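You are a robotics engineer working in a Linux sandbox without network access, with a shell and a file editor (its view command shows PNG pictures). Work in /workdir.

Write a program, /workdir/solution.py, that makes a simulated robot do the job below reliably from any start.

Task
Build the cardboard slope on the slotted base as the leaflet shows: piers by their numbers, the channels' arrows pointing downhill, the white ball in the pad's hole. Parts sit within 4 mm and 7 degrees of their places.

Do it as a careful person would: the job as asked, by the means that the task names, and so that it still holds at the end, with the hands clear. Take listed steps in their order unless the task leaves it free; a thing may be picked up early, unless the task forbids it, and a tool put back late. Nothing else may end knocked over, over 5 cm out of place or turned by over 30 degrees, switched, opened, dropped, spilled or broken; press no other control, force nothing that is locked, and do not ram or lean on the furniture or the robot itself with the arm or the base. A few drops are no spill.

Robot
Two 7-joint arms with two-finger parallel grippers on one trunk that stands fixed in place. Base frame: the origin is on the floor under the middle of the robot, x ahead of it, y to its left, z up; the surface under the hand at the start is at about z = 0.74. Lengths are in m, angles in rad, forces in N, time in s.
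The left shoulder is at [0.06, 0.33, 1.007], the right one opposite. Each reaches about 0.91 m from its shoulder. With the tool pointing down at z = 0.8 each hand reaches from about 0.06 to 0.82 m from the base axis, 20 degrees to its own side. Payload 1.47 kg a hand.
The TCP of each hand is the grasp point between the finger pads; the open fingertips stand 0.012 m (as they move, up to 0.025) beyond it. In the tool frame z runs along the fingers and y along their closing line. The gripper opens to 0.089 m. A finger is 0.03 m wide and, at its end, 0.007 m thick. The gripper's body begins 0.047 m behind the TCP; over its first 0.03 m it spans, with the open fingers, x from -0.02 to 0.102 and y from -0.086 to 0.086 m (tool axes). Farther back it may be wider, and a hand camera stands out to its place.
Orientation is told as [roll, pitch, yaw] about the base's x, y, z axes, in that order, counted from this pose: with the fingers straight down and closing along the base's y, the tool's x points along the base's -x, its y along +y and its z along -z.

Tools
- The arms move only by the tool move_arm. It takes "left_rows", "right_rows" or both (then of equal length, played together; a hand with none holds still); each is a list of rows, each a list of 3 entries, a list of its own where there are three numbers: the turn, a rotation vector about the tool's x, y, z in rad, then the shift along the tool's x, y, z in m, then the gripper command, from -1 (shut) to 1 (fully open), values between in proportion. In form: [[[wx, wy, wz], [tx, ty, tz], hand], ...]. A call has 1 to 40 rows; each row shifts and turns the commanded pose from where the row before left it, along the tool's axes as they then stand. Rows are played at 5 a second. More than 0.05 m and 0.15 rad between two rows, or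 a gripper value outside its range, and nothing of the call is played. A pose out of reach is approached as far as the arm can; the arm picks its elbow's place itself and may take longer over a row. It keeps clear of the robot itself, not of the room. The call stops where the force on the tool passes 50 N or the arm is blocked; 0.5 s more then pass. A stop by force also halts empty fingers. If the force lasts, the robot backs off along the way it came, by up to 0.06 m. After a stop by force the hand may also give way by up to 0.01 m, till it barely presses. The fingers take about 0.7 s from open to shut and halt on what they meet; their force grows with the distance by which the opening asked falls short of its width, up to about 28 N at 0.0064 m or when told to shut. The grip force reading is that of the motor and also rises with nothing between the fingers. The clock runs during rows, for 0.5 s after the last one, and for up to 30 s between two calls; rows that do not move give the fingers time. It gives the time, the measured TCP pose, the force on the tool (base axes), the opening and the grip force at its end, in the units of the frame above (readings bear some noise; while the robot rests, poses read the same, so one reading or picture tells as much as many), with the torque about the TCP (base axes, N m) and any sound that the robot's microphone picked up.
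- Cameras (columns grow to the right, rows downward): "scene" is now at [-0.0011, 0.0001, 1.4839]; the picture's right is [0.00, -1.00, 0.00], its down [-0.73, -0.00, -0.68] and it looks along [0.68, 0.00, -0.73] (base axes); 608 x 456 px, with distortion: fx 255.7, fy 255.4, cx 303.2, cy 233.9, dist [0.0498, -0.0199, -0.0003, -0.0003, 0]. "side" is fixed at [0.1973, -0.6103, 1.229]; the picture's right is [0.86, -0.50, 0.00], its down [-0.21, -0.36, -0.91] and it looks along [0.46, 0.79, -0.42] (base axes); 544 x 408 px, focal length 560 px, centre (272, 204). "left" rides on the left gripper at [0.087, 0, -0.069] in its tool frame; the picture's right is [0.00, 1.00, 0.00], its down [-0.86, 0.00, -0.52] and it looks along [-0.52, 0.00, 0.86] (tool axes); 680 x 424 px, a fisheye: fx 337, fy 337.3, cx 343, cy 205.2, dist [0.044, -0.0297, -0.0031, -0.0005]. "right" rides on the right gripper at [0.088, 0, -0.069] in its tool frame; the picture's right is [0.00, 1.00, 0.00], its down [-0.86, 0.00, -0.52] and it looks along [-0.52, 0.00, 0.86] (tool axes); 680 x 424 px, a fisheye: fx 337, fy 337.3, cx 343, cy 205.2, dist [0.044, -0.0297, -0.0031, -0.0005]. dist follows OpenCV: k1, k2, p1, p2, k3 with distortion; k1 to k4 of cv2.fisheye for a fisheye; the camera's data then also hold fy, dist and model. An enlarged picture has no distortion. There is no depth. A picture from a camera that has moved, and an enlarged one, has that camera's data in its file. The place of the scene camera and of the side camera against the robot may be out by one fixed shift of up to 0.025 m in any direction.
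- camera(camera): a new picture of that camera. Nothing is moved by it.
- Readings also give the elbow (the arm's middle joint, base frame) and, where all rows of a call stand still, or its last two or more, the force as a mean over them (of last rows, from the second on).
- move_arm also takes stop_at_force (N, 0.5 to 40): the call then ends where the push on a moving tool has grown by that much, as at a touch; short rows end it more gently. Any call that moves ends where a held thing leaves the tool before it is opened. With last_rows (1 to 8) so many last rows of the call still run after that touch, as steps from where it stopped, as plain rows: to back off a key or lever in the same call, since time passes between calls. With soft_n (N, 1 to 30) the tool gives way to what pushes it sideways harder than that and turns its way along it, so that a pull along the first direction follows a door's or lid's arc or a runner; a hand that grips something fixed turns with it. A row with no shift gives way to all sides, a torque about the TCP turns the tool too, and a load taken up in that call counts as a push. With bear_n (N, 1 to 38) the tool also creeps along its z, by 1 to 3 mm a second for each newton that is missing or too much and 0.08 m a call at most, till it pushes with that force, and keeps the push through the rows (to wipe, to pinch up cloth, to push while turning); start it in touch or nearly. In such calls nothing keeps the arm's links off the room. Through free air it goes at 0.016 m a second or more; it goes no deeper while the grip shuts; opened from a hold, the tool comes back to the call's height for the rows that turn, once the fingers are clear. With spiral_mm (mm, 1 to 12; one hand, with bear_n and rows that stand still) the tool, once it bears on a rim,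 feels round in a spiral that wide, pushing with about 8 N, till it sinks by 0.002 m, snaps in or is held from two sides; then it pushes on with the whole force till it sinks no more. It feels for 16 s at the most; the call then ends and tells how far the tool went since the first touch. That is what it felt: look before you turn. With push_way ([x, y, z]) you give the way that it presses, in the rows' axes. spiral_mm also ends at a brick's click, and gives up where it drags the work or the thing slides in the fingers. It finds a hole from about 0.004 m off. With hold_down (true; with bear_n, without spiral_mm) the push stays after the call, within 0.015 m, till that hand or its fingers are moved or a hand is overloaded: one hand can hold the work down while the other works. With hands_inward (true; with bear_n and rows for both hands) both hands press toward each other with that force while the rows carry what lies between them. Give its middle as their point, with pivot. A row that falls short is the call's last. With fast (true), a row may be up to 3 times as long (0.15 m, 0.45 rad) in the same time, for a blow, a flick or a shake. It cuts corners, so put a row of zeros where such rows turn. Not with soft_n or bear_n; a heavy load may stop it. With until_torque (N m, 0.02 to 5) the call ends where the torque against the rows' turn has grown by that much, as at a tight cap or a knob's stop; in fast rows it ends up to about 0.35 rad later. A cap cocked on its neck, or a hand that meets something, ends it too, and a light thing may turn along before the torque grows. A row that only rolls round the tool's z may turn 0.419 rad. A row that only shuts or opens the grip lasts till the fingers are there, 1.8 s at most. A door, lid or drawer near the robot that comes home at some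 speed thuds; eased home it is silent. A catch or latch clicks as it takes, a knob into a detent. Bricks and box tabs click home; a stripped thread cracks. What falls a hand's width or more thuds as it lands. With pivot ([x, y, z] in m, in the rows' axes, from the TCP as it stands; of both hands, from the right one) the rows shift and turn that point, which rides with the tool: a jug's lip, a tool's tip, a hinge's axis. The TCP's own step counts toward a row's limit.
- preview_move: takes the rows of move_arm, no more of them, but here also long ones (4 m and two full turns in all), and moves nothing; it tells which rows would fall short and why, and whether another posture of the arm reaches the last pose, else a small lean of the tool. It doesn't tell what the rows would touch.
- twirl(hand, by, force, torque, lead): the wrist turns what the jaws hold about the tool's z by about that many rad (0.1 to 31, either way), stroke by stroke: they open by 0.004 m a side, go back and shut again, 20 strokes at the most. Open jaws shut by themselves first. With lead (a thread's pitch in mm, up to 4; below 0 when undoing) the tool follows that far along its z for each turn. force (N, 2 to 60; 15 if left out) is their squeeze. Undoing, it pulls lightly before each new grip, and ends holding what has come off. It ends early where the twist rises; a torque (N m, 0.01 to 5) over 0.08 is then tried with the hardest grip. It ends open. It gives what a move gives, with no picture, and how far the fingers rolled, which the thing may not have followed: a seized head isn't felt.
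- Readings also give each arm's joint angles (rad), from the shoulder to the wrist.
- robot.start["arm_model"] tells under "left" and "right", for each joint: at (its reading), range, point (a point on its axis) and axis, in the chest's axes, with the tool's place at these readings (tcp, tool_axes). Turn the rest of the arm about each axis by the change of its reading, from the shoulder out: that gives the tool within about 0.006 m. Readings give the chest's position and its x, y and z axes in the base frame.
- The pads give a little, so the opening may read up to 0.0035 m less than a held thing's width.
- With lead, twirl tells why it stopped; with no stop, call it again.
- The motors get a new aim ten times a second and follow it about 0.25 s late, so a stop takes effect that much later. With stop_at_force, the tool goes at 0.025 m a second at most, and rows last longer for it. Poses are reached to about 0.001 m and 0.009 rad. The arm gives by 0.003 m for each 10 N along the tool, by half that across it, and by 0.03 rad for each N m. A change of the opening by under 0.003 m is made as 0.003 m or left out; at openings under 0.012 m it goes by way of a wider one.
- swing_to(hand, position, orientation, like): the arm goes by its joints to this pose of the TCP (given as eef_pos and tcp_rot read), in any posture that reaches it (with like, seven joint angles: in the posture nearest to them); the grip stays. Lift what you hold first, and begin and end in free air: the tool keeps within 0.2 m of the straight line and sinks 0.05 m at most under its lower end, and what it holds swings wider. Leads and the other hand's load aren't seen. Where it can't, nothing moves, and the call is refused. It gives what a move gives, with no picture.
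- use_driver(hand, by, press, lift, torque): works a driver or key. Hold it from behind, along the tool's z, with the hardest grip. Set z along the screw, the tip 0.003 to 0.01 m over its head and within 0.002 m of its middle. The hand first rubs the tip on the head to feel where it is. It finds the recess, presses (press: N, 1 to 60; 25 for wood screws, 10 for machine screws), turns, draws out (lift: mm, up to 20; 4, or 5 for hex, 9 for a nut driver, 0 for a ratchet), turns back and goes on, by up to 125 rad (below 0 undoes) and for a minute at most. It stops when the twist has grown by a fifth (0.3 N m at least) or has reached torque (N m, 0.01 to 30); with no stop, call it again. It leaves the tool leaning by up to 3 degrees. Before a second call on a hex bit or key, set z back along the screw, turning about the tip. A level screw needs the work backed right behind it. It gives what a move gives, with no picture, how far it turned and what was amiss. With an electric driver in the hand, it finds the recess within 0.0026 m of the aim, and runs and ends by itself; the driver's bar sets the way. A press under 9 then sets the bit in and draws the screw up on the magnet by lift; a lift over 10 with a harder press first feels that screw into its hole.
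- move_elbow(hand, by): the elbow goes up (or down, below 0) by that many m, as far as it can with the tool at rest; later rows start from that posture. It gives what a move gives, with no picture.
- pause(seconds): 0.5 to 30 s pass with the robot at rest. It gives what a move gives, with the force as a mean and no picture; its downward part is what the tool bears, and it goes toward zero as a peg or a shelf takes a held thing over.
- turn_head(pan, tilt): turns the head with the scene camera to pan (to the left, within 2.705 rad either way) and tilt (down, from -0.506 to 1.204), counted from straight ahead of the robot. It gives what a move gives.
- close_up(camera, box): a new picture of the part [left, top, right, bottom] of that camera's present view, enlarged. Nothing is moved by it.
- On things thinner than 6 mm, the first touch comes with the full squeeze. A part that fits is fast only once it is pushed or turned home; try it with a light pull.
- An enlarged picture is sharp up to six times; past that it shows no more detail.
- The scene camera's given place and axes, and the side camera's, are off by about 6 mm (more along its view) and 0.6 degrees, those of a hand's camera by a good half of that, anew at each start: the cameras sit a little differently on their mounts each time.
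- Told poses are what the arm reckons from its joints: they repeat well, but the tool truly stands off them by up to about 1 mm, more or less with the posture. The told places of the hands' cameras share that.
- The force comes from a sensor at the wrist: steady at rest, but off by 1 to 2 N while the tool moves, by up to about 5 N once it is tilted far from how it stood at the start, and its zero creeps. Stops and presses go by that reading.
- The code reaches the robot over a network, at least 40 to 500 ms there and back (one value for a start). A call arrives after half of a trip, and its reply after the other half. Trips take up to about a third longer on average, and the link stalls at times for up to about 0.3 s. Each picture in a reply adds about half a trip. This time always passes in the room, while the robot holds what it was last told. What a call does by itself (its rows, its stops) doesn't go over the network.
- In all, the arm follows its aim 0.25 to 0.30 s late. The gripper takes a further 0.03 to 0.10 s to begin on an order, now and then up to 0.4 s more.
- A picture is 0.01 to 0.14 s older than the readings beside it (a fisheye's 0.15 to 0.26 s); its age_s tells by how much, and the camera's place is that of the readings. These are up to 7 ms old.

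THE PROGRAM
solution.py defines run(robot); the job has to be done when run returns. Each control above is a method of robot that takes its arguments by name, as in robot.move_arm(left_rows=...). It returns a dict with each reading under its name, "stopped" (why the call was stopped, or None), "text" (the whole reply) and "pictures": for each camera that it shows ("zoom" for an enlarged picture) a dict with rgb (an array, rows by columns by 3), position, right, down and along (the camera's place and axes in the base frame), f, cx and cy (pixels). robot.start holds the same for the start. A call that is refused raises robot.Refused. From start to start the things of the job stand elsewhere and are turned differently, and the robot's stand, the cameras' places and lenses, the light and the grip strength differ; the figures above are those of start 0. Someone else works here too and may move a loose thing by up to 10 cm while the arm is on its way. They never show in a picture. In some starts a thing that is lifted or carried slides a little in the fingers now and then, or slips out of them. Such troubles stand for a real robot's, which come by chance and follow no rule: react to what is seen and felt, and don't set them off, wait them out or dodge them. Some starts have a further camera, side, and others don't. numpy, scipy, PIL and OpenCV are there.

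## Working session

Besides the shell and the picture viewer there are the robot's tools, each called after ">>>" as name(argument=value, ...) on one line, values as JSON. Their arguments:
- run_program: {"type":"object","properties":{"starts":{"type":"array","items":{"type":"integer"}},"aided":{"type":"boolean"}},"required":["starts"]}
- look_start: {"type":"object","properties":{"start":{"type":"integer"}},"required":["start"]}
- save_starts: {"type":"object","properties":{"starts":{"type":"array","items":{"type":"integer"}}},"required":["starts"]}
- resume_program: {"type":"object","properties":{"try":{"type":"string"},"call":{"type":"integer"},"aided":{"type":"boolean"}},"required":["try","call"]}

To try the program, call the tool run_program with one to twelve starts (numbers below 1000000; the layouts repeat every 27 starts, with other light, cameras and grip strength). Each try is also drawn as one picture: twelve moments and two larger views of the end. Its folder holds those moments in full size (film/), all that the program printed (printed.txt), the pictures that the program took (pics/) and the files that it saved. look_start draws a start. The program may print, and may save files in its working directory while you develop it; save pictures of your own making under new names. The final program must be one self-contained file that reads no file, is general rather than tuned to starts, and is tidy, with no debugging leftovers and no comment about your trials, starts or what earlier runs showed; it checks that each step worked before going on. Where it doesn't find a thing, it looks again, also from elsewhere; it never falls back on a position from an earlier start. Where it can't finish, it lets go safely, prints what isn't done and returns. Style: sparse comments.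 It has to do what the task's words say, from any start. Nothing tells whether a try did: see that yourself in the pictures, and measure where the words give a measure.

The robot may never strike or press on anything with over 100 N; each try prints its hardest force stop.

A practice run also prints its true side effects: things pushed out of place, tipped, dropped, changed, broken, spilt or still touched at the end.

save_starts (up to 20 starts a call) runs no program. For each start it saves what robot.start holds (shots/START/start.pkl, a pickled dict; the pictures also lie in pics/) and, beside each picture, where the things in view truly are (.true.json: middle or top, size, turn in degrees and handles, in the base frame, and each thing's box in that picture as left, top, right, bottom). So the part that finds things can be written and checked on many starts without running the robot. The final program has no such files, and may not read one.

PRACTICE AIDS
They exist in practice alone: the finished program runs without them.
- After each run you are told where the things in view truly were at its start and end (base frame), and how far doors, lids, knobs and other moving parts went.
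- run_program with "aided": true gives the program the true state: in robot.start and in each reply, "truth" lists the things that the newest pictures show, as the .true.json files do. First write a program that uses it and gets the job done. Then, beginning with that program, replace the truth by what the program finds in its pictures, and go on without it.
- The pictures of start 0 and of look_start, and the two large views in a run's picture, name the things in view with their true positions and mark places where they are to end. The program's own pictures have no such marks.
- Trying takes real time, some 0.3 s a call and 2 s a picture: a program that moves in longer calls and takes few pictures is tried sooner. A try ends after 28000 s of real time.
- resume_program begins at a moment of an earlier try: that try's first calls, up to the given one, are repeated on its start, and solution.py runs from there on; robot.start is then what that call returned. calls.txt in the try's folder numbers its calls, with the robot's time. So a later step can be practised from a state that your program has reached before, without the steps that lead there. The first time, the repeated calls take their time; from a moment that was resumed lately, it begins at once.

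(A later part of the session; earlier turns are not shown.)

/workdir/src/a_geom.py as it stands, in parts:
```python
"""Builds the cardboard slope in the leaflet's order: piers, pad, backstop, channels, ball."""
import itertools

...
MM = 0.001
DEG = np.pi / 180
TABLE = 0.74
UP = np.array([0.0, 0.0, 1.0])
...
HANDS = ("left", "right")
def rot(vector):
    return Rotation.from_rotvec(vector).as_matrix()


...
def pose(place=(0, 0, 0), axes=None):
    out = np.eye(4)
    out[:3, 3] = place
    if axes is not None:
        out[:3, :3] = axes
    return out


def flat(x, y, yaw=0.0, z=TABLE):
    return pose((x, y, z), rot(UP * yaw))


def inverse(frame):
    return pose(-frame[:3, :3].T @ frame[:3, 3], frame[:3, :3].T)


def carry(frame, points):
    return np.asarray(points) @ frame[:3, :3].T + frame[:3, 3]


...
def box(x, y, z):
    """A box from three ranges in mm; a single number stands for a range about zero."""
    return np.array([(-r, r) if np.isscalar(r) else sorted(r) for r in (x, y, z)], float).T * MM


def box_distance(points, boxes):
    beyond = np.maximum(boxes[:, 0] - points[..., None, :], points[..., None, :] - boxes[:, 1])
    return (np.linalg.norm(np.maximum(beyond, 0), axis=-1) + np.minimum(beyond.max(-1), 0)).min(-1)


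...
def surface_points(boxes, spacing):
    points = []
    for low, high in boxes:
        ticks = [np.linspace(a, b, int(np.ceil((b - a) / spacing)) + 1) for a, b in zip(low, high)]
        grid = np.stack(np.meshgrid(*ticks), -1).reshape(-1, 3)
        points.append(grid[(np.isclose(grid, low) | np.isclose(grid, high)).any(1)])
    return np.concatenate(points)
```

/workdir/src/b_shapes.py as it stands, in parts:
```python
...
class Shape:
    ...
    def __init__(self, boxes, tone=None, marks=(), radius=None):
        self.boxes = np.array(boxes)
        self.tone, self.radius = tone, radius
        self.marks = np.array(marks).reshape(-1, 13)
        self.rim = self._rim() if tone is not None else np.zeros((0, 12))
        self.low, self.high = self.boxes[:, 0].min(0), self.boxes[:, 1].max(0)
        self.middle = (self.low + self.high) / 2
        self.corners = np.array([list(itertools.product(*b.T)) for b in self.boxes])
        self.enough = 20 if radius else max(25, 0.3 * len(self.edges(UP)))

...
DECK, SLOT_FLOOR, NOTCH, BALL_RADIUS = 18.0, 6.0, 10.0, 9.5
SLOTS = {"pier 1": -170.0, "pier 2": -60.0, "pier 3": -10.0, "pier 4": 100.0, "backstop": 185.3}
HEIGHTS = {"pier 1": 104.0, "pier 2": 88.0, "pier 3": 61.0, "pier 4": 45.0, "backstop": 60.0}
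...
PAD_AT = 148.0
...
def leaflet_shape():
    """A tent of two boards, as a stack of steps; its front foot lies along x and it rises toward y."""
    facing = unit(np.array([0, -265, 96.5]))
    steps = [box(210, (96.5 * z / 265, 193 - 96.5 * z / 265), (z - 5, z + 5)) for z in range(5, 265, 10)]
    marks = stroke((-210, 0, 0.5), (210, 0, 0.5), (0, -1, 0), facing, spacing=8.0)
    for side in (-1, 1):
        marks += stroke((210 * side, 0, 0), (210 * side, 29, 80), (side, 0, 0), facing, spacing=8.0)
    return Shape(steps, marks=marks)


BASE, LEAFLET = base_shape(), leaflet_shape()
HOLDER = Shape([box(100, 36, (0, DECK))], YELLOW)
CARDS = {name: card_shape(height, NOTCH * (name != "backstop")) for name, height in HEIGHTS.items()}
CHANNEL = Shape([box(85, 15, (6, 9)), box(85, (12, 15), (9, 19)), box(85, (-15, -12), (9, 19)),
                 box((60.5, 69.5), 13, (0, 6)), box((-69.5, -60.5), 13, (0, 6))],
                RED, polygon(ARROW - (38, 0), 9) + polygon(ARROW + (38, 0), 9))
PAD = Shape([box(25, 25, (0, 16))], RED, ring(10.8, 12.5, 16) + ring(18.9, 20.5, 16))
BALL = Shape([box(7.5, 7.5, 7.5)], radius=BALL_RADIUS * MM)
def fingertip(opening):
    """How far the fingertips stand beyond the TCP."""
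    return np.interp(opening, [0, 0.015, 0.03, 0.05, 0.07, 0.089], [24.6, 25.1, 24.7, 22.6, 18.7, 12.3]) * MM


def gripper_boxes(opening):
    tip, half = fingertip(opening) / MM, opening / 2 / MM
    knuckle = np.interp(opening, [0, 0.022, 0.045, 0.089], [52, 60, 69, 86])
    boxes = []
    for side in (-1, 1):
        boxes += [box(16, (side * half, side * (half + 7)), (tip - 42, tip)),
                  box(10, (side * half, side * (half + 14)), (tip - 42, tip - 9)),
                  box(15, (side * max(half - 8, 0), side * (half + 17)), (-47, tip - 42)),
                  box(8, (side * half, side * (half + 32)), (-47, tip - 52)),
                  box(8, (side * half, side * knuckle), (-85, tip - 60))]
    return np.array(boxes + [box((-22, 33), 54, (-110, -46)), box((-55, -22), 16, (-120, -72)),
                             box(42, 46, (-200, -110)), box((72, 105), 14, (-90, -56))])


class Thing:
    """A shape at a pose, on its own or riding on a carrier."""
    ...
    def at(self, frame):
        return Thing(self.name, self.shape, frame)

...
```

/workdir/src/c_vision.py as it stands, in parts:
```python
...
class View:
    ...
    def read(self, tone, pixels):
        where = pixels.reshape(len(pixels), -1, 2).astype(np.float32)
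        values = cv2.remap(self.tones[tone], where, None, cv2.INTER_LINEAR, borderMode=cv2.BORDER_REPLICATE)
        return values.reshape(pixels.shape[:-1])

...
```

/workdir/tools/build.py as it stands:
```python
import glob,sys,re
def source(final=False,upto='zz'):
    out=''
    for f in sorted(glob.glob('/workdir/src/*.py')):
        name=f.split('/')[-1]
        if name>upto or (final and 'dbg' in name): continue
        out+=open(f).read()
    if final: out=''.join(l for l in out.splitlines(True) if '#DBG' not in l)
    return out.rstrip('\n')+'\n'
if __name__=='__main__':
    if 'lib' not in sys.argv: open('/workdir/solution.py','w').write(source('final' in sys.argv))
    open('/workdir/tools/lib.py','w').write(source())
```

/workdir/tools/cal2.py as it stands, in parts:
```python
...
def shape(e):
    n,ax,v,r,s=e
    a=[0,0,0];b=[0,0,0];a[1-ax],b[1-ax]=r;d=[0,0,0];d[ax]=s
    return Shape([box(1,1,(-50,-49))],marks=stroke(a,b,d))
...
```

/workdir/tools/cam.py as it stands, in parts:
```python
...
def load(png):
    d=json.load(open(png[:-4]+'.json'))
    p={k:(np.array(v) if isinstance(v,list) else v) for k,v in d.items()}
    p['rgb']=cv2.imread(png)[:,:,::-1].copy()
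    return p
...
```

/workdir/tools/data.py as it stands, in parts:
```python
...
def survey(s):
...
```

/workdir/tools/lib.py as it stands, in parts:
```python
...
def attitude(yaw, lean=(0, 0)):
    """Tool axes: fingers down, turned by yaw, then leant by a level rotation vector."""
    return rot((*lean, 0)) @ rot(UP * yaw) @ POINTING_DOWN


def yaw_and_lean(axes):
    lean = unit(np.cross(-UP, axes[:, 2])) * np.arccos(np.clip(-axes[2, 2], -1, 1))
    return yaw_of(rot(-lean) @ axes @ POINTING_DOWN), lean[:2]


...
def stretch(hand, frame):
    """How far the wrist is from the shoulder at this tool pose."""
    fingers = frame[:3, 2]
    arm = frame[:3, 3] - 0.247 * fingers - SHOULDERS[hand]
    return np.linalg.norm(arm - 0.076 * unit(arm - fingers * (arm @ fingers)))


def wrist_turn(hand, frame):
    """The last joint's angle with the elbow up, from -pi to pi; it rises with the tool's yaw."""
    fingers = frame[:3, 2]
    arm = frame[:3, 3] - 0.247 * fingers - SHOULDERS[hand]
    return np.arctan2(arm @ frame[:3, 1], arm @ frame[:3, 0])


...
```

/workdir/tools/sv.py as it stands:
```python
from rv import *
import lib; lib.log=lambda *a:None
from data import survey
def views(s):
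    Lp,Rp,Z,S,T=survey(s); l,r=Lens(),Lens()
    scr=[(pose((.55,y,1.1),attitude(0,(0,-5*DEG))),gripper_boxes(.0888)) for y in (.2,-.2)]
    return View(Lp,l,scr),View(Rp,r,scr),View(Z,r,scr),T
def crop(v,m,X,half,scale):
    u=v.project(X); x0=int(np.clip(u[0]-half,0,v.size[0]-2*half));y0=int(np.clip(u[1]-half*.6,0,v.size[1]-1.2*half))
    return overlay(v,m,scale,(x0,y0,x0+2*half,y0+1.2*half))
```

```bash
cd /workdir
python - <<'E'
s=open('src/b_shapes.py').read()
s=s.replace("""        self.enough = 20""","""        self.points = surface_points(self.boxes, 8 * MM if len(self.boxes) > 20 else 4 * MM)
        self.enough = 20""")
s=s.replace("(z - 5, z + 5)) for z in range(5, 265, 10)","(z - 6, z + 6)) for z in range(5, 265, 10)")
s=s.replace("""        boxes += [box(16, (side * half, side * (half + 7)), (tip - 42, tip)),
""","""        boxes += [box(13, (side * half, side * (half + 7)), (tip - 42, tip)),
                  box(16, (side * half, side * (half + 7)), (tip - 42, tip - 3)),
""").replace("box(42, 46, (-200, -110))","box(46, 46, (-260, -110))")
open('src/b_shapes.py','w').write(s)
s=open('src/a_geom.py').read()
s=s.replace("    return np.concatenate(points)\n","    points = np.concatenate(points)\n    return points[box_distance(points, boxes) > -0.5 * MM]\n")
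open('src/a_geom.py','w').write(s)
E
cat > src/f_plan.py <<'E'
Grip = collections.namedtuple("Grip", "cost tool width opening")
Plan = collections.namedtuple("Plan", "cost hand grip goal")
LONGEST_STRETCH = 0.628


def pinch(cost, point, axes, beyond, width, margin):
    """The grip whose fingertips end so far beyond the point; lengths in mm."""
    place = np.array(point) * MM + axes[:, 2] * (beyond * MM - fingertip(width * MM))
    return Grip(cost, pose(place, axes), width * MM, (width + 2 * margin) * MM)


def leaning(yaw, pitch, roll=0):
    """Tool axes that lean by pitch about the closing line, and by roll across it (degrees)."""
    return attitude(yaw * DEG) @ rot((0, pitch * DEG, 0)) @ rot((roll * DEG, 0, 0))


def dip(pitch, roll=0, width=0):
    """How far the lowest corner of the leaning fingertips lies under their middle, in mm."""
    return 13.5 * np.sin(abs(pitch) * DEG) + (width / 2 + 9) * np.sin(abs(roll) * DEG)


def card_grips(part):
    top = HEIGHTS[part.name] - NOTCH * (part.name != "backstop")
    for yaw, pitch, depth in itertools.product((90, -90), (0, 10, -10, 20, -20, 28, -28, 35, -35), (30, 24, 18, 13)):
        axes = leaning(yaw, pitch)
        yield pinch(abs(pitch) / 8 + (30 - depth) / 6, (0, 0, top - depth / 2), axes, depth / 2, 6, 7)


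def channel_grips(part):
    choices = (0, 180), (0, 8, -8, 16, -16, 24, -24), (0, 10, -10, 18, -18, 25, -25), (0, 15, -15, 30, -30, 50, -50)
    for yaw, pitch, roll, along in itertools.product(*choices):
        axes, cost = leaning(yaw, pitch, roll), abs(pitch) / 5 + (along / 22) ** 2
        if roll:
            yield pinch(cost + 20 + abs(roll) / 4, (along, 0, 2 + dip(pitch, roll, 33)), axes, 0, 32, 4)
            continue
        for extra, low, margin in ((0, 5, 6), (1, 5, 3), (2, 9.5, 3), (4, 9.5, 1.5)):
            yield pinch(cost + extra, (along, 0, max(low, 3 + dip(pitch))), axes, 0, 30, margin)
        for side in (-1, 1):
            yield pinch(cost + 30, (along, 13.5 * side, 11 + dip(pitch)), axes, 0, 3, 4)


def pad_grips(part):
    for yaw, pitch, (extra, margin) in itertools.product((0, 90, 180, 270), (0, 10, -10, 20, -20), ((0, 6), (1, 3))):
        yield pinch(abs(pitch) / 3 + extra, (0, 0, 7 + dip(pitch)), leaning(yaw, pitch), 0, 50, margin)
        yield pinch(abs(pitch) / 3 + extra + 20, (0, 0, 3 + dip(pitch * 1.5)), leaning(yaw, pitch * 1.5), 0, 50, margin)


def ball_grips(part):
    choices = range(0, 360, 15), (0, 12, -12, 20, -20, 27, -27, 33, -33), (0, 5, -5, 8, -8), ((0, 7), (1.5, 3))
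    for yaw, pitch, aside, (extra, margin) in itertools.product(*choices):
        axes = part.frame[:3, :3].T @ leaning(yaw, pitch)
        corner = 13.5 - aside * np.sign(pitch)
        beyond = min(5.0, (BALL_RADIUS - 1.2 - corner * np.sin(abs(pitch) * DEG)) / np.cos(pitch * DEG))
        if beyond > 3.4:
            cost = abs(pitch) / 8 + abs(aside) / 5 + 2 * (5 - beyond) + extra
            yield pinch(cost, axes[:, 0] * aside, axes, beyond, 2 * BALL_RADIUS, margin)


def grips(part):
    maker = {CHANNEL: channel_grips, PAD: pad_grips, BALL: ball_grips}.get(part.shape, card_grips)
    return sorted(maker(part), key=lambda grip: grip.cost)


def seat(name):
    """Where a part belongs, in the base's axes."""
    if name in SLOTS:
        return pose((SLOTS[name] * MM, 0, SLOT_FLOOR * MM))
    if name == "pad":
        return pose((PAD_AT * MM, 0, DECK * MM))
    if name == "ball":
        return pose((PAD_AT * MM, 0, (DECK + 16 + 6.9) * MM))
    piers = ("pier 1", "pier 2") if name == "upper channel" else ("pier 3", "pier 4")
    high, low = (np.array([SLOTS[pier] + 3, 0, SLOT_FLOOR + HEIGHTS[pier] - NOTCH]) * MM for pier in piers)
    slope = rot((0, np.arctan2(high[2] - low[2], low[0] - high[0]), 0))
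    return pose((high + low) / 2, slope) @ pose((-2.5 * MM, 0, -6 * MM))


def like_poses(part, frame, tool):
    """The poses at this frame that look the same, for a part that is held as tool tells."""
    if part.shape is PAD:
        return [frame @ pose(axes=rot(UP * k * np.pi / 2)) for k in range(4)]
    if part.shape is BALL:
        turns = [leaning(yaw, pitch) for pitch in (0, 10, -10) for yaw in (0, 180)]
        return [frame @ pose(axes=axes @ tool[:3, :3].T) for axes in turns]
    return [frame]


def posture_cost(hand, frame):
    """Grows as the arm nears the end of its reach or of its wrist's turn."""
    length, spare = stretch(hand, frame), np.pi - abs(wrist_turn(hand, frame))
    if length > LONGEST_STRETCH or length < 0.27 or spare < 0.32 or frame[2, 2] > -0.55:
        return np.inf
    return (max(length - 0.595, 0) / 0.012) ** 2 + 3 * max(0.7 - spare, 0)


class Obstacles:
    """Things and clutter as clouds of points, to tell how near a gripper or a part comes to them."""

    def __init__(self, things, clutter):
        clouds = [carry(thing.frame, thing.shape.points) for thing in things]
        clouds.append(np.concatenate([clutter * (1, 1, 0) + UP * (TABLE + z * MM) for z in (4, 12, 20)]))
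        self.owners = np.repeat(np.arange(len(clouds)), [len(cloud) for cloud in clouds])
        self.points = np.concatenate(clouds).astype(np.float32)
        self.count = len(clouds)

    def gaps(self, frame, boxes, far=0.03):
        """The distances, up to far, from the boxes at this frame to each obstacle, and last to the table."""
        local = carry(inverse(frame).astype(np.float32), self.points)
        near = ((local > boxes[:, 0].min(0) - far) & (local < boxes[:, 1].max(0) + far)).all(1)
        gaps = np.full(self.count, far)
        np.minimum.at(gaps, self.owners[near], box_distance(local[near], boxes.astype(np.float32)))
        return np.r_[gaps, frame[2, 3] + (boxes * frame[2, :3]).min(1).sum(1).min() - TABLE]

    def crowding(self, frame, opening):
        gaps = self.gaps(frame, gripper_boxes(opening), 0.008) / MM
        if gaps.min() < 0.7:
            return np.inf
        return (np.maximum(6 - gaps[:-1], 0) ** 2).sum() / 4


def best_plan(part, goals, at_start, at_goal, hands=HANDS, limit=np.inf, barred=()):
    """The cheapest hand and grip that take the part from where it lies to one of the goals."""
    best = Plan(limit, None, None, None)
    for grip in grips(part):
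        if grip.cost >= best.cost:
            break
        start = part.frame @ grip.tool
        costs = {hand: grip.cost + posture_cost(hand, start) for hand in hands
                 if not any(hand == plan.hand and np.allclose(plan.grip.tool, grip.tool) for plan in barred)}
        options = sorted(((cost + posture_cost(hand, goal @ grip.tool) + 0.2 * swing_between(hand, start, goal @ grip.tool)
                           + 4 * (1 + (goal @ grip.tool)[2, 2]), hand, goal)
                          for hand, cost in costs.items() if cost < best.cost
                          for frame in goals for goal in like_poses(part, frame, grip.tool)), key=lambda option: option[0])
        if not options or options[0][0] >= best.cost:
            continue
        crowding = at_start.crowding(start, grip.opening)
        for cost, hand, goal in options:
            if cost + crowding < best.cost:
                cost += crowding + at_goal.crowding(goal @ grip.tool, grip.width + 6 * MM)
                best = min(best, Plan(cost, hand, grip, goal), key=lambda plan: plan.cost)
    return best if best.hand else None


def swing_between(hand, start, goal):
    return abs(wrist_turn(hand, goal) - wrist_turn(hand, start))


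E
sed -i 's/^import itertools/import collections\nimport itertools/' src/a_geom.py
python tools/build.py lib; cd tools; cat > t6.py <<'E'
from sv import *
import time
def layout(s):
    T=survey(s)[4]
    K,cl=pickle.load(open('/workdir/view/lay%d.pkl'%s,'rb')); K=dict(K)
    W={'base':Thing('base',BASE,K['base']),'leaf0':Thing('leaf0',LEAFLET,K['leaf0']),'leaf1':Thing('leaf1',LEAFLET,K['leaf1'])}
    def tf(t,z=TABLE): return flat(*t['centre'][:2],t['yaw']*DEG,z)
    ch=[]
    for t in T:
        n=t['name']
        if n=='pier holder': W['holder']=Thing('holder',HOLDER,tf(t))
        if n in('card pier','card backstop'):
            k=[k for k,h in HEIGHTS.items() if abs(h-t['size'][2]*1000)<.4][0]; W[k]=Thing(k,CARDS[k],tf(t,.746))
        if n=='card channel': ch.append(tf(t))
        if n=='target pad': W['pad']=Thing('pad',PAD,tf(t))
        if n=='white ball': W['ball']=Thing('ball',BALL,tf(t,.7495))
    ch.sort(key=lambda f:f[0,3])
    W['lower channel']=Thing('lower channel',CHANNEL,ch[0]);W['upper channel']=Thing('upper channel',CHANNEL,ch[1])
    keep=np.ones(len(cl),bool)
    for t in W.values(): keep&=box_distance(carry(inverse(t.frame),cl),t.shape.boxes)>.02
    return W,cl[keep]
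if __name__=='__main__':
  for s in map(int,sys.argv[1:]):
    W,cl=layout(s); t0=time.time(); print(s,end=' ')
    for n in ['pier 1','pier 2','pier 3','pier 4','pad','backstop','lower channel','upper channel','ball']:
        ob=Obstacles([t for k,t in W.items() if k!=n],cl); goal=W['base'].frame@seat(n)
        p=best_plan(W[n],[goal],ob,ob)
        if p:
            y,l=yaw_and_lean((W[n].frame@p.grip.tool)[:3,:3])
            print('%s:%s%.0f y%.0f l%.0f'%(n[0]+n[-1],p.hand[0].upper(),p.cost,y/DEG,np.linalg.norm(l)/DEG),end=' ')
        else: print(n,'NONE',end=' ')
        W[n].frame=goal
    print('%.1fs'%(time.time()-t0))
E
(python t6.py $(seq 0 13) > /tmp/o1 & python t6.py $(seq 14 26) >/tmp/o2; wait); cat /tmp/o1 /tmp/o2
```

```text
0 p1:L0 y178 l0 p2:L0 y178 l0 p3:L1 y178 l0 p4:L3 y178 l0 pd:R2 y-149 l0 bp:L1 y178 l0 ll:R0 y-97 l0 ul:L25 y-92 l18 bl:R7 y-165 l12 3.6s
1 p1:L0 y174 l0 p2:L0 y174 l0 p3:L1 y174 l0 p4:L3 y174 l0 pd:R2 y-87 l0 bp:L1 y174 l0 ll:R1 y-84 l0 ul:L8 y-92 l24 bl:R8 y165 l20 5.4s
2 p1:L0 y-164 l0 p2:L0 y-164 l0 p3:L1 y-164 l0 p4:L3 y-164 l0 pd:R2 y-139 l0 bp:L2 y-164 l10 ll:R1 y-94 l0 ul:R5 y-120 l16 bl:R7 y75 l12 11.4s
3 p1:L0 y174 l0 p2:L0 y174 l0 p3:L1 y174 l0 p4:L3 y174 l0 pd:R2 y-99 l0 bp:L2 y174 l10 ll:R2 y90 l0 ul:R5 y-90 l16 bl:R7 y-165 l12 3.5s
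4 p1:L1 y-178 l10 p2:L0 y-178 l0 p3:L5 y-178 l10 p4:L4 y-178 l0 pd:R2 y49 l0 bp:L6 y-178 l28 ll:R0 y-84 l0 ul:R3 y-91 l8 ball NONE 1.1s
5 p1:L0 y171 l0 p2:L0 y171 l0 p3:L1 y171 l0 p4:L3 y171 l0 pd:R2 y-70 l0 bp:L1 y171 l0 ll:R1 y-108 l0 ul:L28 y94 l25 bl:R9 y165 l27 3.6s
6 p1:L0 y-169 l0 p2:L0 y-169 l0 p3:L1 y-169 l0 p4:L3 y-169 l0 pd:R2 y-110 l0 bp:L2 y-169 l10 ll:R1 y93 l0 ul:R3 y-92 l8 bl:R5 y75 l0 17.0s
7 p1:L1 y-167 l10 p2:L0 y-167 l0 p3:L4 y-167 l10 p4:L3 y-167 l0 pd:R2 y-68 l0 bp:L2 y-167 l10 ll:R0 y-95 l0 ul:R2 y95 l0 bl:R5 y75 l0 18.1s
8 p1:L0 y-163 l0 p2:L0 y-163 l0 p3:L2 y-163 l0 p4:L3 y-163 l0 pd:R2 y-115 l0 bp:L2 y-163 l10 ll:R1 y89 l0 ul:R6 y-104 l24 bl:R5 y75 l0 15.6s
9 p1:L0 y160 l0 p2:L0 y160 l0 p3:L1 y160 l0 p4:L3 y160 l0 pd:R2 y-135 l0 bp:L1 y160 l0 ll:R0 y-93 l0 ul:L7 y-83 l24 bl:R7 y45 l12 7.6s
10 p1:L0 y178 l0 p2:L0 y178 l0 p3:L1 y178 l0 p4:L3 y178 l0 pd:R2 y83 l0 bp:L2 y178 l10 ll:R1 y-112 l0 ul:R2 y-91 l0 bl:R7 y-150 l12 7.2s
11 p1:L0 y166 l0 p2:L0 y166 l0 p3:L1 y166 l0 p4:L3 y166 l0 pd:R2 y50 l0 bp:L2 y166 l10 ll:R1 y-110 l0 ul:R4 y-91 l8 bl:R9 y-150 l27 1.9s
12 p1:L0 y162 l0 p2:L0 y162 l0 p3:L1 y162 l0 p4:L3 y162 l0 pd:R2 y94 l0 bp:L2 y162 l10 ll:R1 y92 l0 ul:R8 y-91 l24 bl:R16 y-30 l33 1.3s
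13 p1:L0 y-171 l0 p2:L0 y-171 l0 p3:L1 y-171 l0 p4:L3 y-171 l0 pd:R2 y74 l0 bp:L2 y-171 l10 ll:R0 y-105 l0 ul:R3 y-95 l8 bl:R5 y75 l0 15.4s
14 p1:L0 y-176 l0 p2:L0 y-176 l0 p3:L1 y-176 l0 p4:L3 y-176 l0 pd:R2 y167 l0 bp:L5 y-176 l20 ll:R1 y113 l0 ul:R7 y88 l16 bl:R5 y75 l0 15.9s
15 p1:L0 y-166 l0 p2:L0 y-166 l0 p3:L1 y-166 l0 p4:L3 y-166 l0 pd:R2 y-63 l0 bp:L1 y-166 l0 ll:R2 y-116 l0 ul:L8 y-77 l24 bl:R8 y180 l20 4.2s
16 p1:L0 y-161 l0 p2:L0 y-161 l0 p3:L1 y-161 l0 p4:L3 y-161 l0 pd:R2 y-100 l0 bp:L2 y-161 l10 ll:R0 y93 l0 ul:R8 y-89 l8 bl:R8 y-165 l20 3.3s
17 p1:L0 y166 l0 p2:L1 y166 l10 p3:L1 y166 l0 p4:L4 y166 l10 pd:R2 y-76 l0 bp:L3 y166 l10 ll:R1 y93 l0 ul:L26 y89 l18 bl:R5 y75 l0 11.7s
18 p1:L0 y176 l0 p2:L0 y176 l0 p3:L1 y176 l0 p4:L3 y176 l0 pd:R2 y-103 l0 bp:L1 y176 l0 ll:R0 y-88 l0 ul:R5 y-87 l16 bl:R11 y-150 l33 0.6s
19 p1:L0 y175 l0 p2:L0 y175 l0 p3:L1 y175 l0 p4:L3 y175 l0 pd:R2 y65 l0 bp:L1 y175 l0 ll:L5 y-98 l0 ul:R4 y-98 l16 bl:R9 y-165 l27 2.7s
20 p1:L1 y-178 l0 p2:L0 y-178 l0 p3:L4 y-178 l10 p4:L5 y-178 l10 pd:R2 y-96 l0 bp:L8 y-178 l35 ll:R0 y-101 l0 ul:R25 y-89 l18 bl:R5 y75 l0 16.6s
21 p1:L1 y167 l10 p2:L1 y167 l0 p3:R4 y167 l10 p4:L4 y167 l10 pd:R2 y-131 l0 bp:R6 y167 l28 ll:R0 y-75 l0 ul:R3 y-77 l0 bl:R10 y180 l33 1.1s
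22 p1:L0 y-171 l0 p2:L0 y-171 l0 p3:L1 y-171 l0 p4:L3 y-171 l0 pd:R2 y-83 l0 bp:L2 y-171 l10 ll:R1 y-103 l0 ul:R2 y-92 l0 bl:R9 y180 l27 1.7s
23 p1:L0 y-180 l0 p2:L0 y-180 l0 p3:L1 y-180 l0 p4:L3 y-180 l0 pd:R2 y79 l0 bp:L2 y-180 l10 ll:R1 y-113 l0 ul:R4 y-91 l8 bl:R11 y180 l33 0.9s
24 p1:L0 y158 l0 p2:L0 y158 l0 p3:L1 y158 l0 p4:L3 y158 l0 pd:R2 y-61 l0 bp:L2 y158 l10 ll:R1 y-96 l0 ul:R2 y-99 l8 ball NONE 0.8s
25 p1:L0 y-171 l0 p2:L0 y-171 l0 p3:L1 y-171 l0 p4:L3 y-171 l0 pd:R2 y84 l0 bp:L1 y-171 l0 ll:L5 y-91 l0 ul:L0 y-85 l0 bl:R8 y-165 l20 4.7s
26 p1:L1 y-168 l0 p2:L0 y-168 l0 p3:L4 y-168 l10 p4:L5 y-168 l10 pd:R2 y-140 l0 backstop NONE ll:R0 y-72 l0 ul:R28 y-90 l25 bl:R6 y-150 l0 15.4s
```

```bash
cd /workdir; wc -l src/*.py tools/*.py
```

```text
    94 src/a_geom.py
   187 src/b_shapes.py
   204 src/c_vision.py
   176 src/c_wfind.py
    41 src/d_dbg.py
   125 src/e_arm.py
   147 src/f_plan.py
    44 src/z_main.py
    12 tools/build.py
    15 tools/cal1.py
    52 tools/cal2.py
    24 tools/cal3.py
    15 tools/cal4.py
    38 tools/cam.py
    11 tools/data.py
    13 tools/draw.py
     9 tools/lay.py
    11 tools/lay2.py
  1018 tools/lib.py
    10 tools/m1.py
     9 tools/m2.py
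    12 tools/mont.py
    41 tools/probe12.py
    36 tools/probe_lib.py
    13 tools/rv.py
    10 tools/summ.py
    10 tools/sv.py
    10 tools/t1.py
    11 tools/t2.py
    34 tools/t3.py
    30 tools/t4.py
    15 tools/t5.py
    33 tools/t6.py
     6 tools/v12.py
  2516 total
```

```bash
cd /workdir; cat src/a_geom.py src/b_shapes.py
```

```text
"""Builds the cardboard slope in the leaflet's order: piers, pad, backstop, channels, ball."""
import collections
import itertools

import cv2
import numpy as np
from scipy.spatial.transform import Rotation

MM = 0.001
DEG = np.pi / 180
TABLE = 0.74
UP = np.array([0.0, 0.0, 1.0])
POINTING_DOWN = np.diag([-1.0, 1.0, -1.0])
HANDS = ("left", "right")


def rot(vector):
    return Rotation.from_rotvec(vector).as_matrix()


def rotvec(matrix):
    return Rotation.from_matrix(matrix).as_rotvec()


def pose(place=(0, 0, 0), axes=None):
    out = np.eye(4)
    out[:3, 3] = place
    if axes is not None:
        out[:3, :3] = axes
    return out


def flat(x, y, yaw=0.0, z=TABLE):
    return pose((x, y, z), rot(UP * yaw))


def inverse(frame):
    return pose(-frame[:3, :3].T @ frame[:3, 3], frame[:3, :3].T)


def carry(frame, points):
    return np.asarray(points) @ frame[:3, :3].T + frame[:3, 3]


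def nudged(frame, step):
    return frame @ pose(step[:3], rot(step[3:]))


def shifted(frame, by):
    return pose(by) @ frame


def difference(a, b):
    """The step, in a's axes, that leads from a to b."""
    between = inverse(a) @ b
    return np.r_[between[:3, 3], rotvec(between[:3, :3])]


def unit(vectors):
    return vectors / (np.linalg.norm(vectors, axis=-1, keepdims=True) + 1e-12)


def yaw_of(frame):
    return np.arctan2(frame[1, 0], frame[0, 0])


def box(x, y, z):
    """A box from three ranges in mm; a single number stands for a range about zero."""
    return np.array([(-r, r) if np.isscalar(r) else sorted(r) for r in (x, y, z)], float).T * MM


def box_distance(points, boxes):
    beyond = np.maximum(boxes[:, 0] - points[..., None, :], points[..., None, :] - boxes[:, 1])
    return (np.linalg.norm(np.maximum(beyond, 0), axis=-1) + np.minimum(beyond.max(-1), 0)).min(-1)


def first_hit(origin, points, boxes):
    """Where the rays from origin through the points enter the boxes: 1 is at the point."""
    ways = (points - origin)[:, None, :] + 1e-12
    low, high = (boxes[:, 0] - origin) / ways, (boxes[:, 1] - origin) / ways
    enter, leave = np.minimum(low, high).max(-1), np.maximum(low, high).min(-1)
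    return np.where((enter < leave) & (enter > 0), enter, np.inf).min(-1)


def surface_points(boxes, spacing):
    points = []
    for low, high in boxes:
        ticks = [np.linspace(a, b, int(np.ceil((b - a) / spacing)) + 1) for a, b in zip(low, high)]
        grid = np.stack(np.meshgrid(*ticks), -1).reshape(-1, 3)
        points.append(grid[(np.isclose(grid, low) | np.isclose(grid, high)).any(1)])
    points = np.concatenate(points)
    return points[box_distance(points, boxes) > -0.5 * MM]


LIGHT, RED, YELLOW, BEVEL = range(4)


def stroke(a, b, darker, facing=UP, tone=LIGHT, spacing=3.0):
    """Samples of an edge from a to b (mm), as rows of place, tangent, darker side, tone, face normal."""
    a, b = np.array(a, float), np.array(b, float)
    count = max(1, round(np.linalg.norm(b - a) / spacing) - 1)
    along = (np.arange(count) + 1.0) / (count + 1)
    return [np.r_[(a + t * (b - a)) * MM, unit(b - a), darker, tone, facing] for t in along]


def polygon(corners, z, spacing=3.0):
    """The edges of a level figure that is dark inside if its corners run clockwise."""
    corners = np.c_[np.reshape(corners, (-1, 2)), np.full(np.size(corners) // 2, z)]
    return [row for a, b in zip(corners, np.roll(corners, -1, 0))
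            for row in stroke(a, b, np.cross(unit(b - a), UP), spacing=spacing)]


def ring(inner, outer, z):
    angles = np.arange(24) * 15 * DEG
    circle = np.c_[np.cos(angles), np.sin(angles)] / np.cos(7.5 * DEG)
    return polygon(circle * inner, z) + polygon(circle[::-1] * outer, z)


class Shape:
    """A part as boxes, with the edges that a camera can find on it."""

    def __init__(self, boxes, tone=None, marks=(), radius=None):
        self.boxes = np.array(boxes)
        self.tone, self.radius = tone, radius
        self.marks = np.array(marks).reshape(-1, 13)
        self.rim = self._rim() if tone is not None else np.zeros((0, 12))
        self.low, self.high = self.boxes[:, 0].min(0), self.boxes[:, 1].max(0)
        self.middle = (self.low + self.high) / 2
        self.corners = np.array([list(itertools.product(*b.T)) for b in self.boxes])
        self.points = surface_points(self.boxes, 8 * MM if len(self.boxes) > 20 else 4 * MM)
        self.enough = 20 if radius else max(25, 0.3 * len(self.edges(UP)))

    def _rim(self):
        rows, eye = [], np.eye(3)
        for corners, axis in itertools.product(self.boxes, range(3)):
            i, j = (axis + 1) % 3, (axis + 2) % 3
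            length = corners[1, axis] - corners[0, axis]
            count = max(2, int(length / (2.5 * MM)))
            for a, b, k in itertools.product((0, 1), (0, 1), range(count)):
                point = np.zeros(3)
                point[[i, j]] = corners[a, i], corners[b, j]
                point[axis] = corners[0, axis] + length * (k + 1) / (count + 1)
                rows.append(np.r_[point, eye[axis], eye[i] * (2 * a - 1), eye[j] * (2 * b - 1)])
        rows = np.array(rows)
        for a, b in ((1, 1), (1, -1), (-1, 1)):
            beside = rows[:, :3] + 0.1 * MM * (a * rows[:, 6:9] + b * rows[:, 9:12])
            rows = rows[box_distance(beside, self.boxes) > 0]
        return rows

    def edges(self, eye):
        """Edge samples seen from eye (own axes): place, tangent, the side where the tone falls, tone."""
        if self.radius:
            sight = unit(eye)
            first = unit(np.cross(sight, (0.3, 0.5, 0.8)))
            angles = np.arange(48)[:, None] * 7.5 * DEG
            out = np.cos(angles) * first + np.sin(angles) * np.cross(sight, first)
            sine = self.radius / np.linalg.norm(eye)
            points = self.radius * (out * np.sqrt(1 - sine ** 2) + sight * sine)
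            return np.c_[points, np.cross(sight, out), out, np.full(48, LIGHT)][out[:, 2] > -0.06]
        marks = self.marks[(unit(eye - self.marks[:, :3]) * self.marks[:, 10:]).sum(1) > 0.2, :10]
        sight = eye - self.rim[:, :3]
        rim = self.rim[((sight * self.rim[:, 6:9]).sum(1) > 0) != ((sight * self.rim[:, 9:12]).sum(1) > 0)]
        outline = np.c_[rim[:, :6], rim[:, 6:9] + rim[:, 9:12], np.full(len(rim), self.tone or 0)]
        outside = outline[:, :3] + 1.5 * MM * across(outline, eye)
        rows = np.r_[marks, outline[np.isinf(first_hit(eye, outside, self.boxes))]]
        return rows[first_hit(eye, rows[:, :3], self.boxes) > 0.997]


def across(rows, eye):
    """For each edge sample, the way to its darker side, square to the line of sight."""
    ways = unit(np.cross(rows[:, 3:6], rows[:, :3] - eye))
    return ways * np.sign((ways * rows[:, 6:9]).sum(1))[:, None]


# Measures of the kit in mm. The base's x runs downhill, a channel's along its arrows.
DECK, SLOT_FLOOR, NOTCH, BALL_RADIUS = 18.0, 6.0, 10.0, 9.5
SLOTS = {"pier 1": -170.0, "pier 2": -60.0, "pier 3": -10.0, "pier 4": 100.0, "backstop": 185.3}
HEIGHTS = {"pier 1": 104.0, "pier 2": 88.0, "pier 3": 61.0, "pier 4": 45.0, "backstop": 60.0}
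HOLDER_SLOTS = (-80.0, -40.0, 0.0, 40.0, 80.0)
PAD_AT = 148.0
DIGITS = (
    (-162.3, -23.4, -162.3, -21, -158.2, -21, -158.2, -9.5, -162.2, -11.7, -162.3, -9.3, -158.2, -6.6,
     -154.9, -6.6, -154.9, -20.9, -151.1, -21, -151.1, -23.4),
    (-52.3, -23.4, -52.3, -21.2, -51.5, -19.4, -45.6, -13.7, -44.3, -11.5, -44.7, -9.6, -46.3, -8.8, -48.2, -9.3,
     -49.3, -11.2, -52, -11.1, -51.6, -8.7, -48.8, -6.6, -45.5, -6.4, -43.2, -7, -41.1, -9.8, -41.4, -13,
     -48.6, -20.7, -40.9, -20.7, -40.9, -23.3),
    (2.5, -23.5, -0.8, -22, -2.3, -19, 0.7, -18.6, 2.9, -21, 5.8, -20.4, 6.4, -17.6, 4.8, -16.2, 2, -16, 2, -13.8,
     5.1, -13, 5.9, -10.4, 3.8, -8.7, 0.9, -11, -1.9, -10.8, 0, -7, 5.1, -6.3, 9, -8.8, 8.8, -12.7, 5.9, -14.8,
     9.1, -16.5, 9.6, -19.5, 7.6, -22.8),
    (87.7, -23.4, 87.6, -19.9, 80, -19.9, 80, -17.5, 87, -6.6, 90.7, -6.6, 90.7, -17.4, 93.1, -17.5, 93.1, -19.8,
     90.7, -19.9, 90.7, -23.4))
ARROW = np.array([(-25, -1.2), (-25, 1.2), (18, 1.2), (10, 6), (11, 8), (25.5, 1), (25.5, -1), (11, -8), (10, -6),
                  (18, -1.2)])
BARBS = np.array([(x + 11.5 + t * 6, side * (6.5 - t * 3), 9) for x in (-38, 38) for side in (-1, 1)
                  for t in (0, 0.5, 1)]) * MM


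def base_shape():
    boxes = [box(200, 36, (0, DECK)), box(222, 12, (0, 5))]
    marks = polygon((-200, -36.1, 200, -36.1, 200, 36.1, -200, 36.1), DECK, 6.0)
    for side in (-1, 1):
        boxes += [box((PAD_AT + 26 * side, PAD_AT + 29.2 * side), 29.2, (DECK, DECK + 5)),
                  box((PAD_AT - 26, PAD_AT + 26), (26 * side, 29.2 * side), (DECK, DECK + 5))]
        for x in SLOTS.values():
            marks += stroke((x + 3.8 * side, -27, DECK), (x + 3.8 * side, 27, DECK), (-side, 0, 0), tone=BEVEL)
            marks += stroke((x - 3, 26.75 * side, DECK), (x + 3, 26.75 * side, DECK), (0, -side, 0), spacing=2.0)
    return Shape(boxes, marks=marks + [row for digit in DIGITS for row in polygon(digit, DECK, 2.0)])


def card_shape(height, notch):
    ears = [box(3, (side * 17, side * 26), (height - notch, height)) for side in (-1, 1) if notch]
    return Shape([box(3, 26, (0, height - notch))] + ears, RED)


def leaflet_shape():
    """A tent of two boards, as a stack of steps; its front foot lies along x and it rises toward y."""
    facing = unit(np.array([0, -265, 96.5]))
    steps = [box(210, (96.5 * z / 265, 193 - 96.5 * z / 265), (z - 6, z + 6)) for z in range(5, 265, 10)]
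    marks = stroke((-210, 0, 0.5), (210, 0, 0.5), (0, -1, 0), facing, spacing=8.0)
    for side in (-1, 1):
        marks += stroke((210 * side, 0, 0), (210 * side, 29, 80), (side, 0, 0), facing, spacing=8.0)
    return Shape(steps, marks=marks)


BASE, LEAFLET = base_shape(), leaflet_shape()
HOLDER = Shape([box(100, 36, (0, DECK))], YELLOW)
CARDS = {name: card_shape(height, NOTCH * (name != "backstop")) for name, height in HEIGHTS.items()}
CHANNEL = Shape([box(85, 15, (6, 9)), box(85, (12, 15), (9, 19)), box(85, (-15, -12), (9, 19)),
                 box((60.5, 69.5), 13, (0, 6)), box((-69.5, -60.5), 13, (0, 6))],
                RED, polygon(ARROW - (38, 0), 9) + polygon(ARROW + (38, 0), 9))
PAD = Shape([box(25, 25, (0, 16))], RED, ring(10.8, 12.5, 16) + ring(18.9, 20.5, 16))
BALL = Shape([box(7.5, 7.5, 7.5)], radius=BALL_RADIUS * MM)


def fingertip(opening):
    """How far the fingertips stand beyond the TCP."""
    return np.interp(opening, [0, 0.015, 0.03, 0.05, 0.07, 0.089], [24.6, 25.1, 24.7, 22.6, 18.7, 12.3]) * MM


def gripper_boxes(opening):
    tip, half = fingertip(opening) / MM, opening / 2 / MM
    knuckle = np.interp(opening, [0, 0.022, 0.045, 0.089], [52, 60, 69, 86])
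    boxes = []
    for side in (-1, 1):
        boxes += [box(13, (side * half, side * (half + 7)), (tip - 42, tip)),
                  box(16, (side * half, side * (half + 7)), (tip - 42, tip - 3)),
                  box(10, (side * half, side * (half + 14)), (tip - 42, tip - 9)),
                  box(15, (side * max(half - 8, 0), side * (half + 17)), (-47, tip - 42)),
                  box(8, (side * half, side * (half + 32)), (-47, tip - 52)),
                  box(8, (side * half, side * knuckle), (-85, tip - 60))]
    return np.array(boxes + [box((-22, 33), 54, (-110, -46)), box((-55, -22), 16, (-120, -72)),
                             box(46, 46, (-260, -110)), box((72, 105), 14, (-90, -56))])


class Thing:
    """A shape at a pose, on its own or riding on a carrier."""

    def __init__(self, name, shape, own, carrier=None):
        self.name, self.shape, self.own, self.carrier = name, shape, own, carrier
        self.fit = 0.0

    @property
    def frame(self):
        return self.own if self.carrier is None else self.carrier.frame @ self.own

    @frame.setter
    def frame(self, frame):
        self.own = frame if self.carrier is None else inverse(self.carrier.frame) @ frame

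    @property
    def middle(self):
        return carry(self.frame, self.shape.middle)

    def at(self, frame):
        return Thing(self.name, self.shape, frame)

    def hits(self, eye, points):
        back = inverse(self.frame)
        return first_hit(carry(back, eye), carry(back, points), self.shape.boxes)
```

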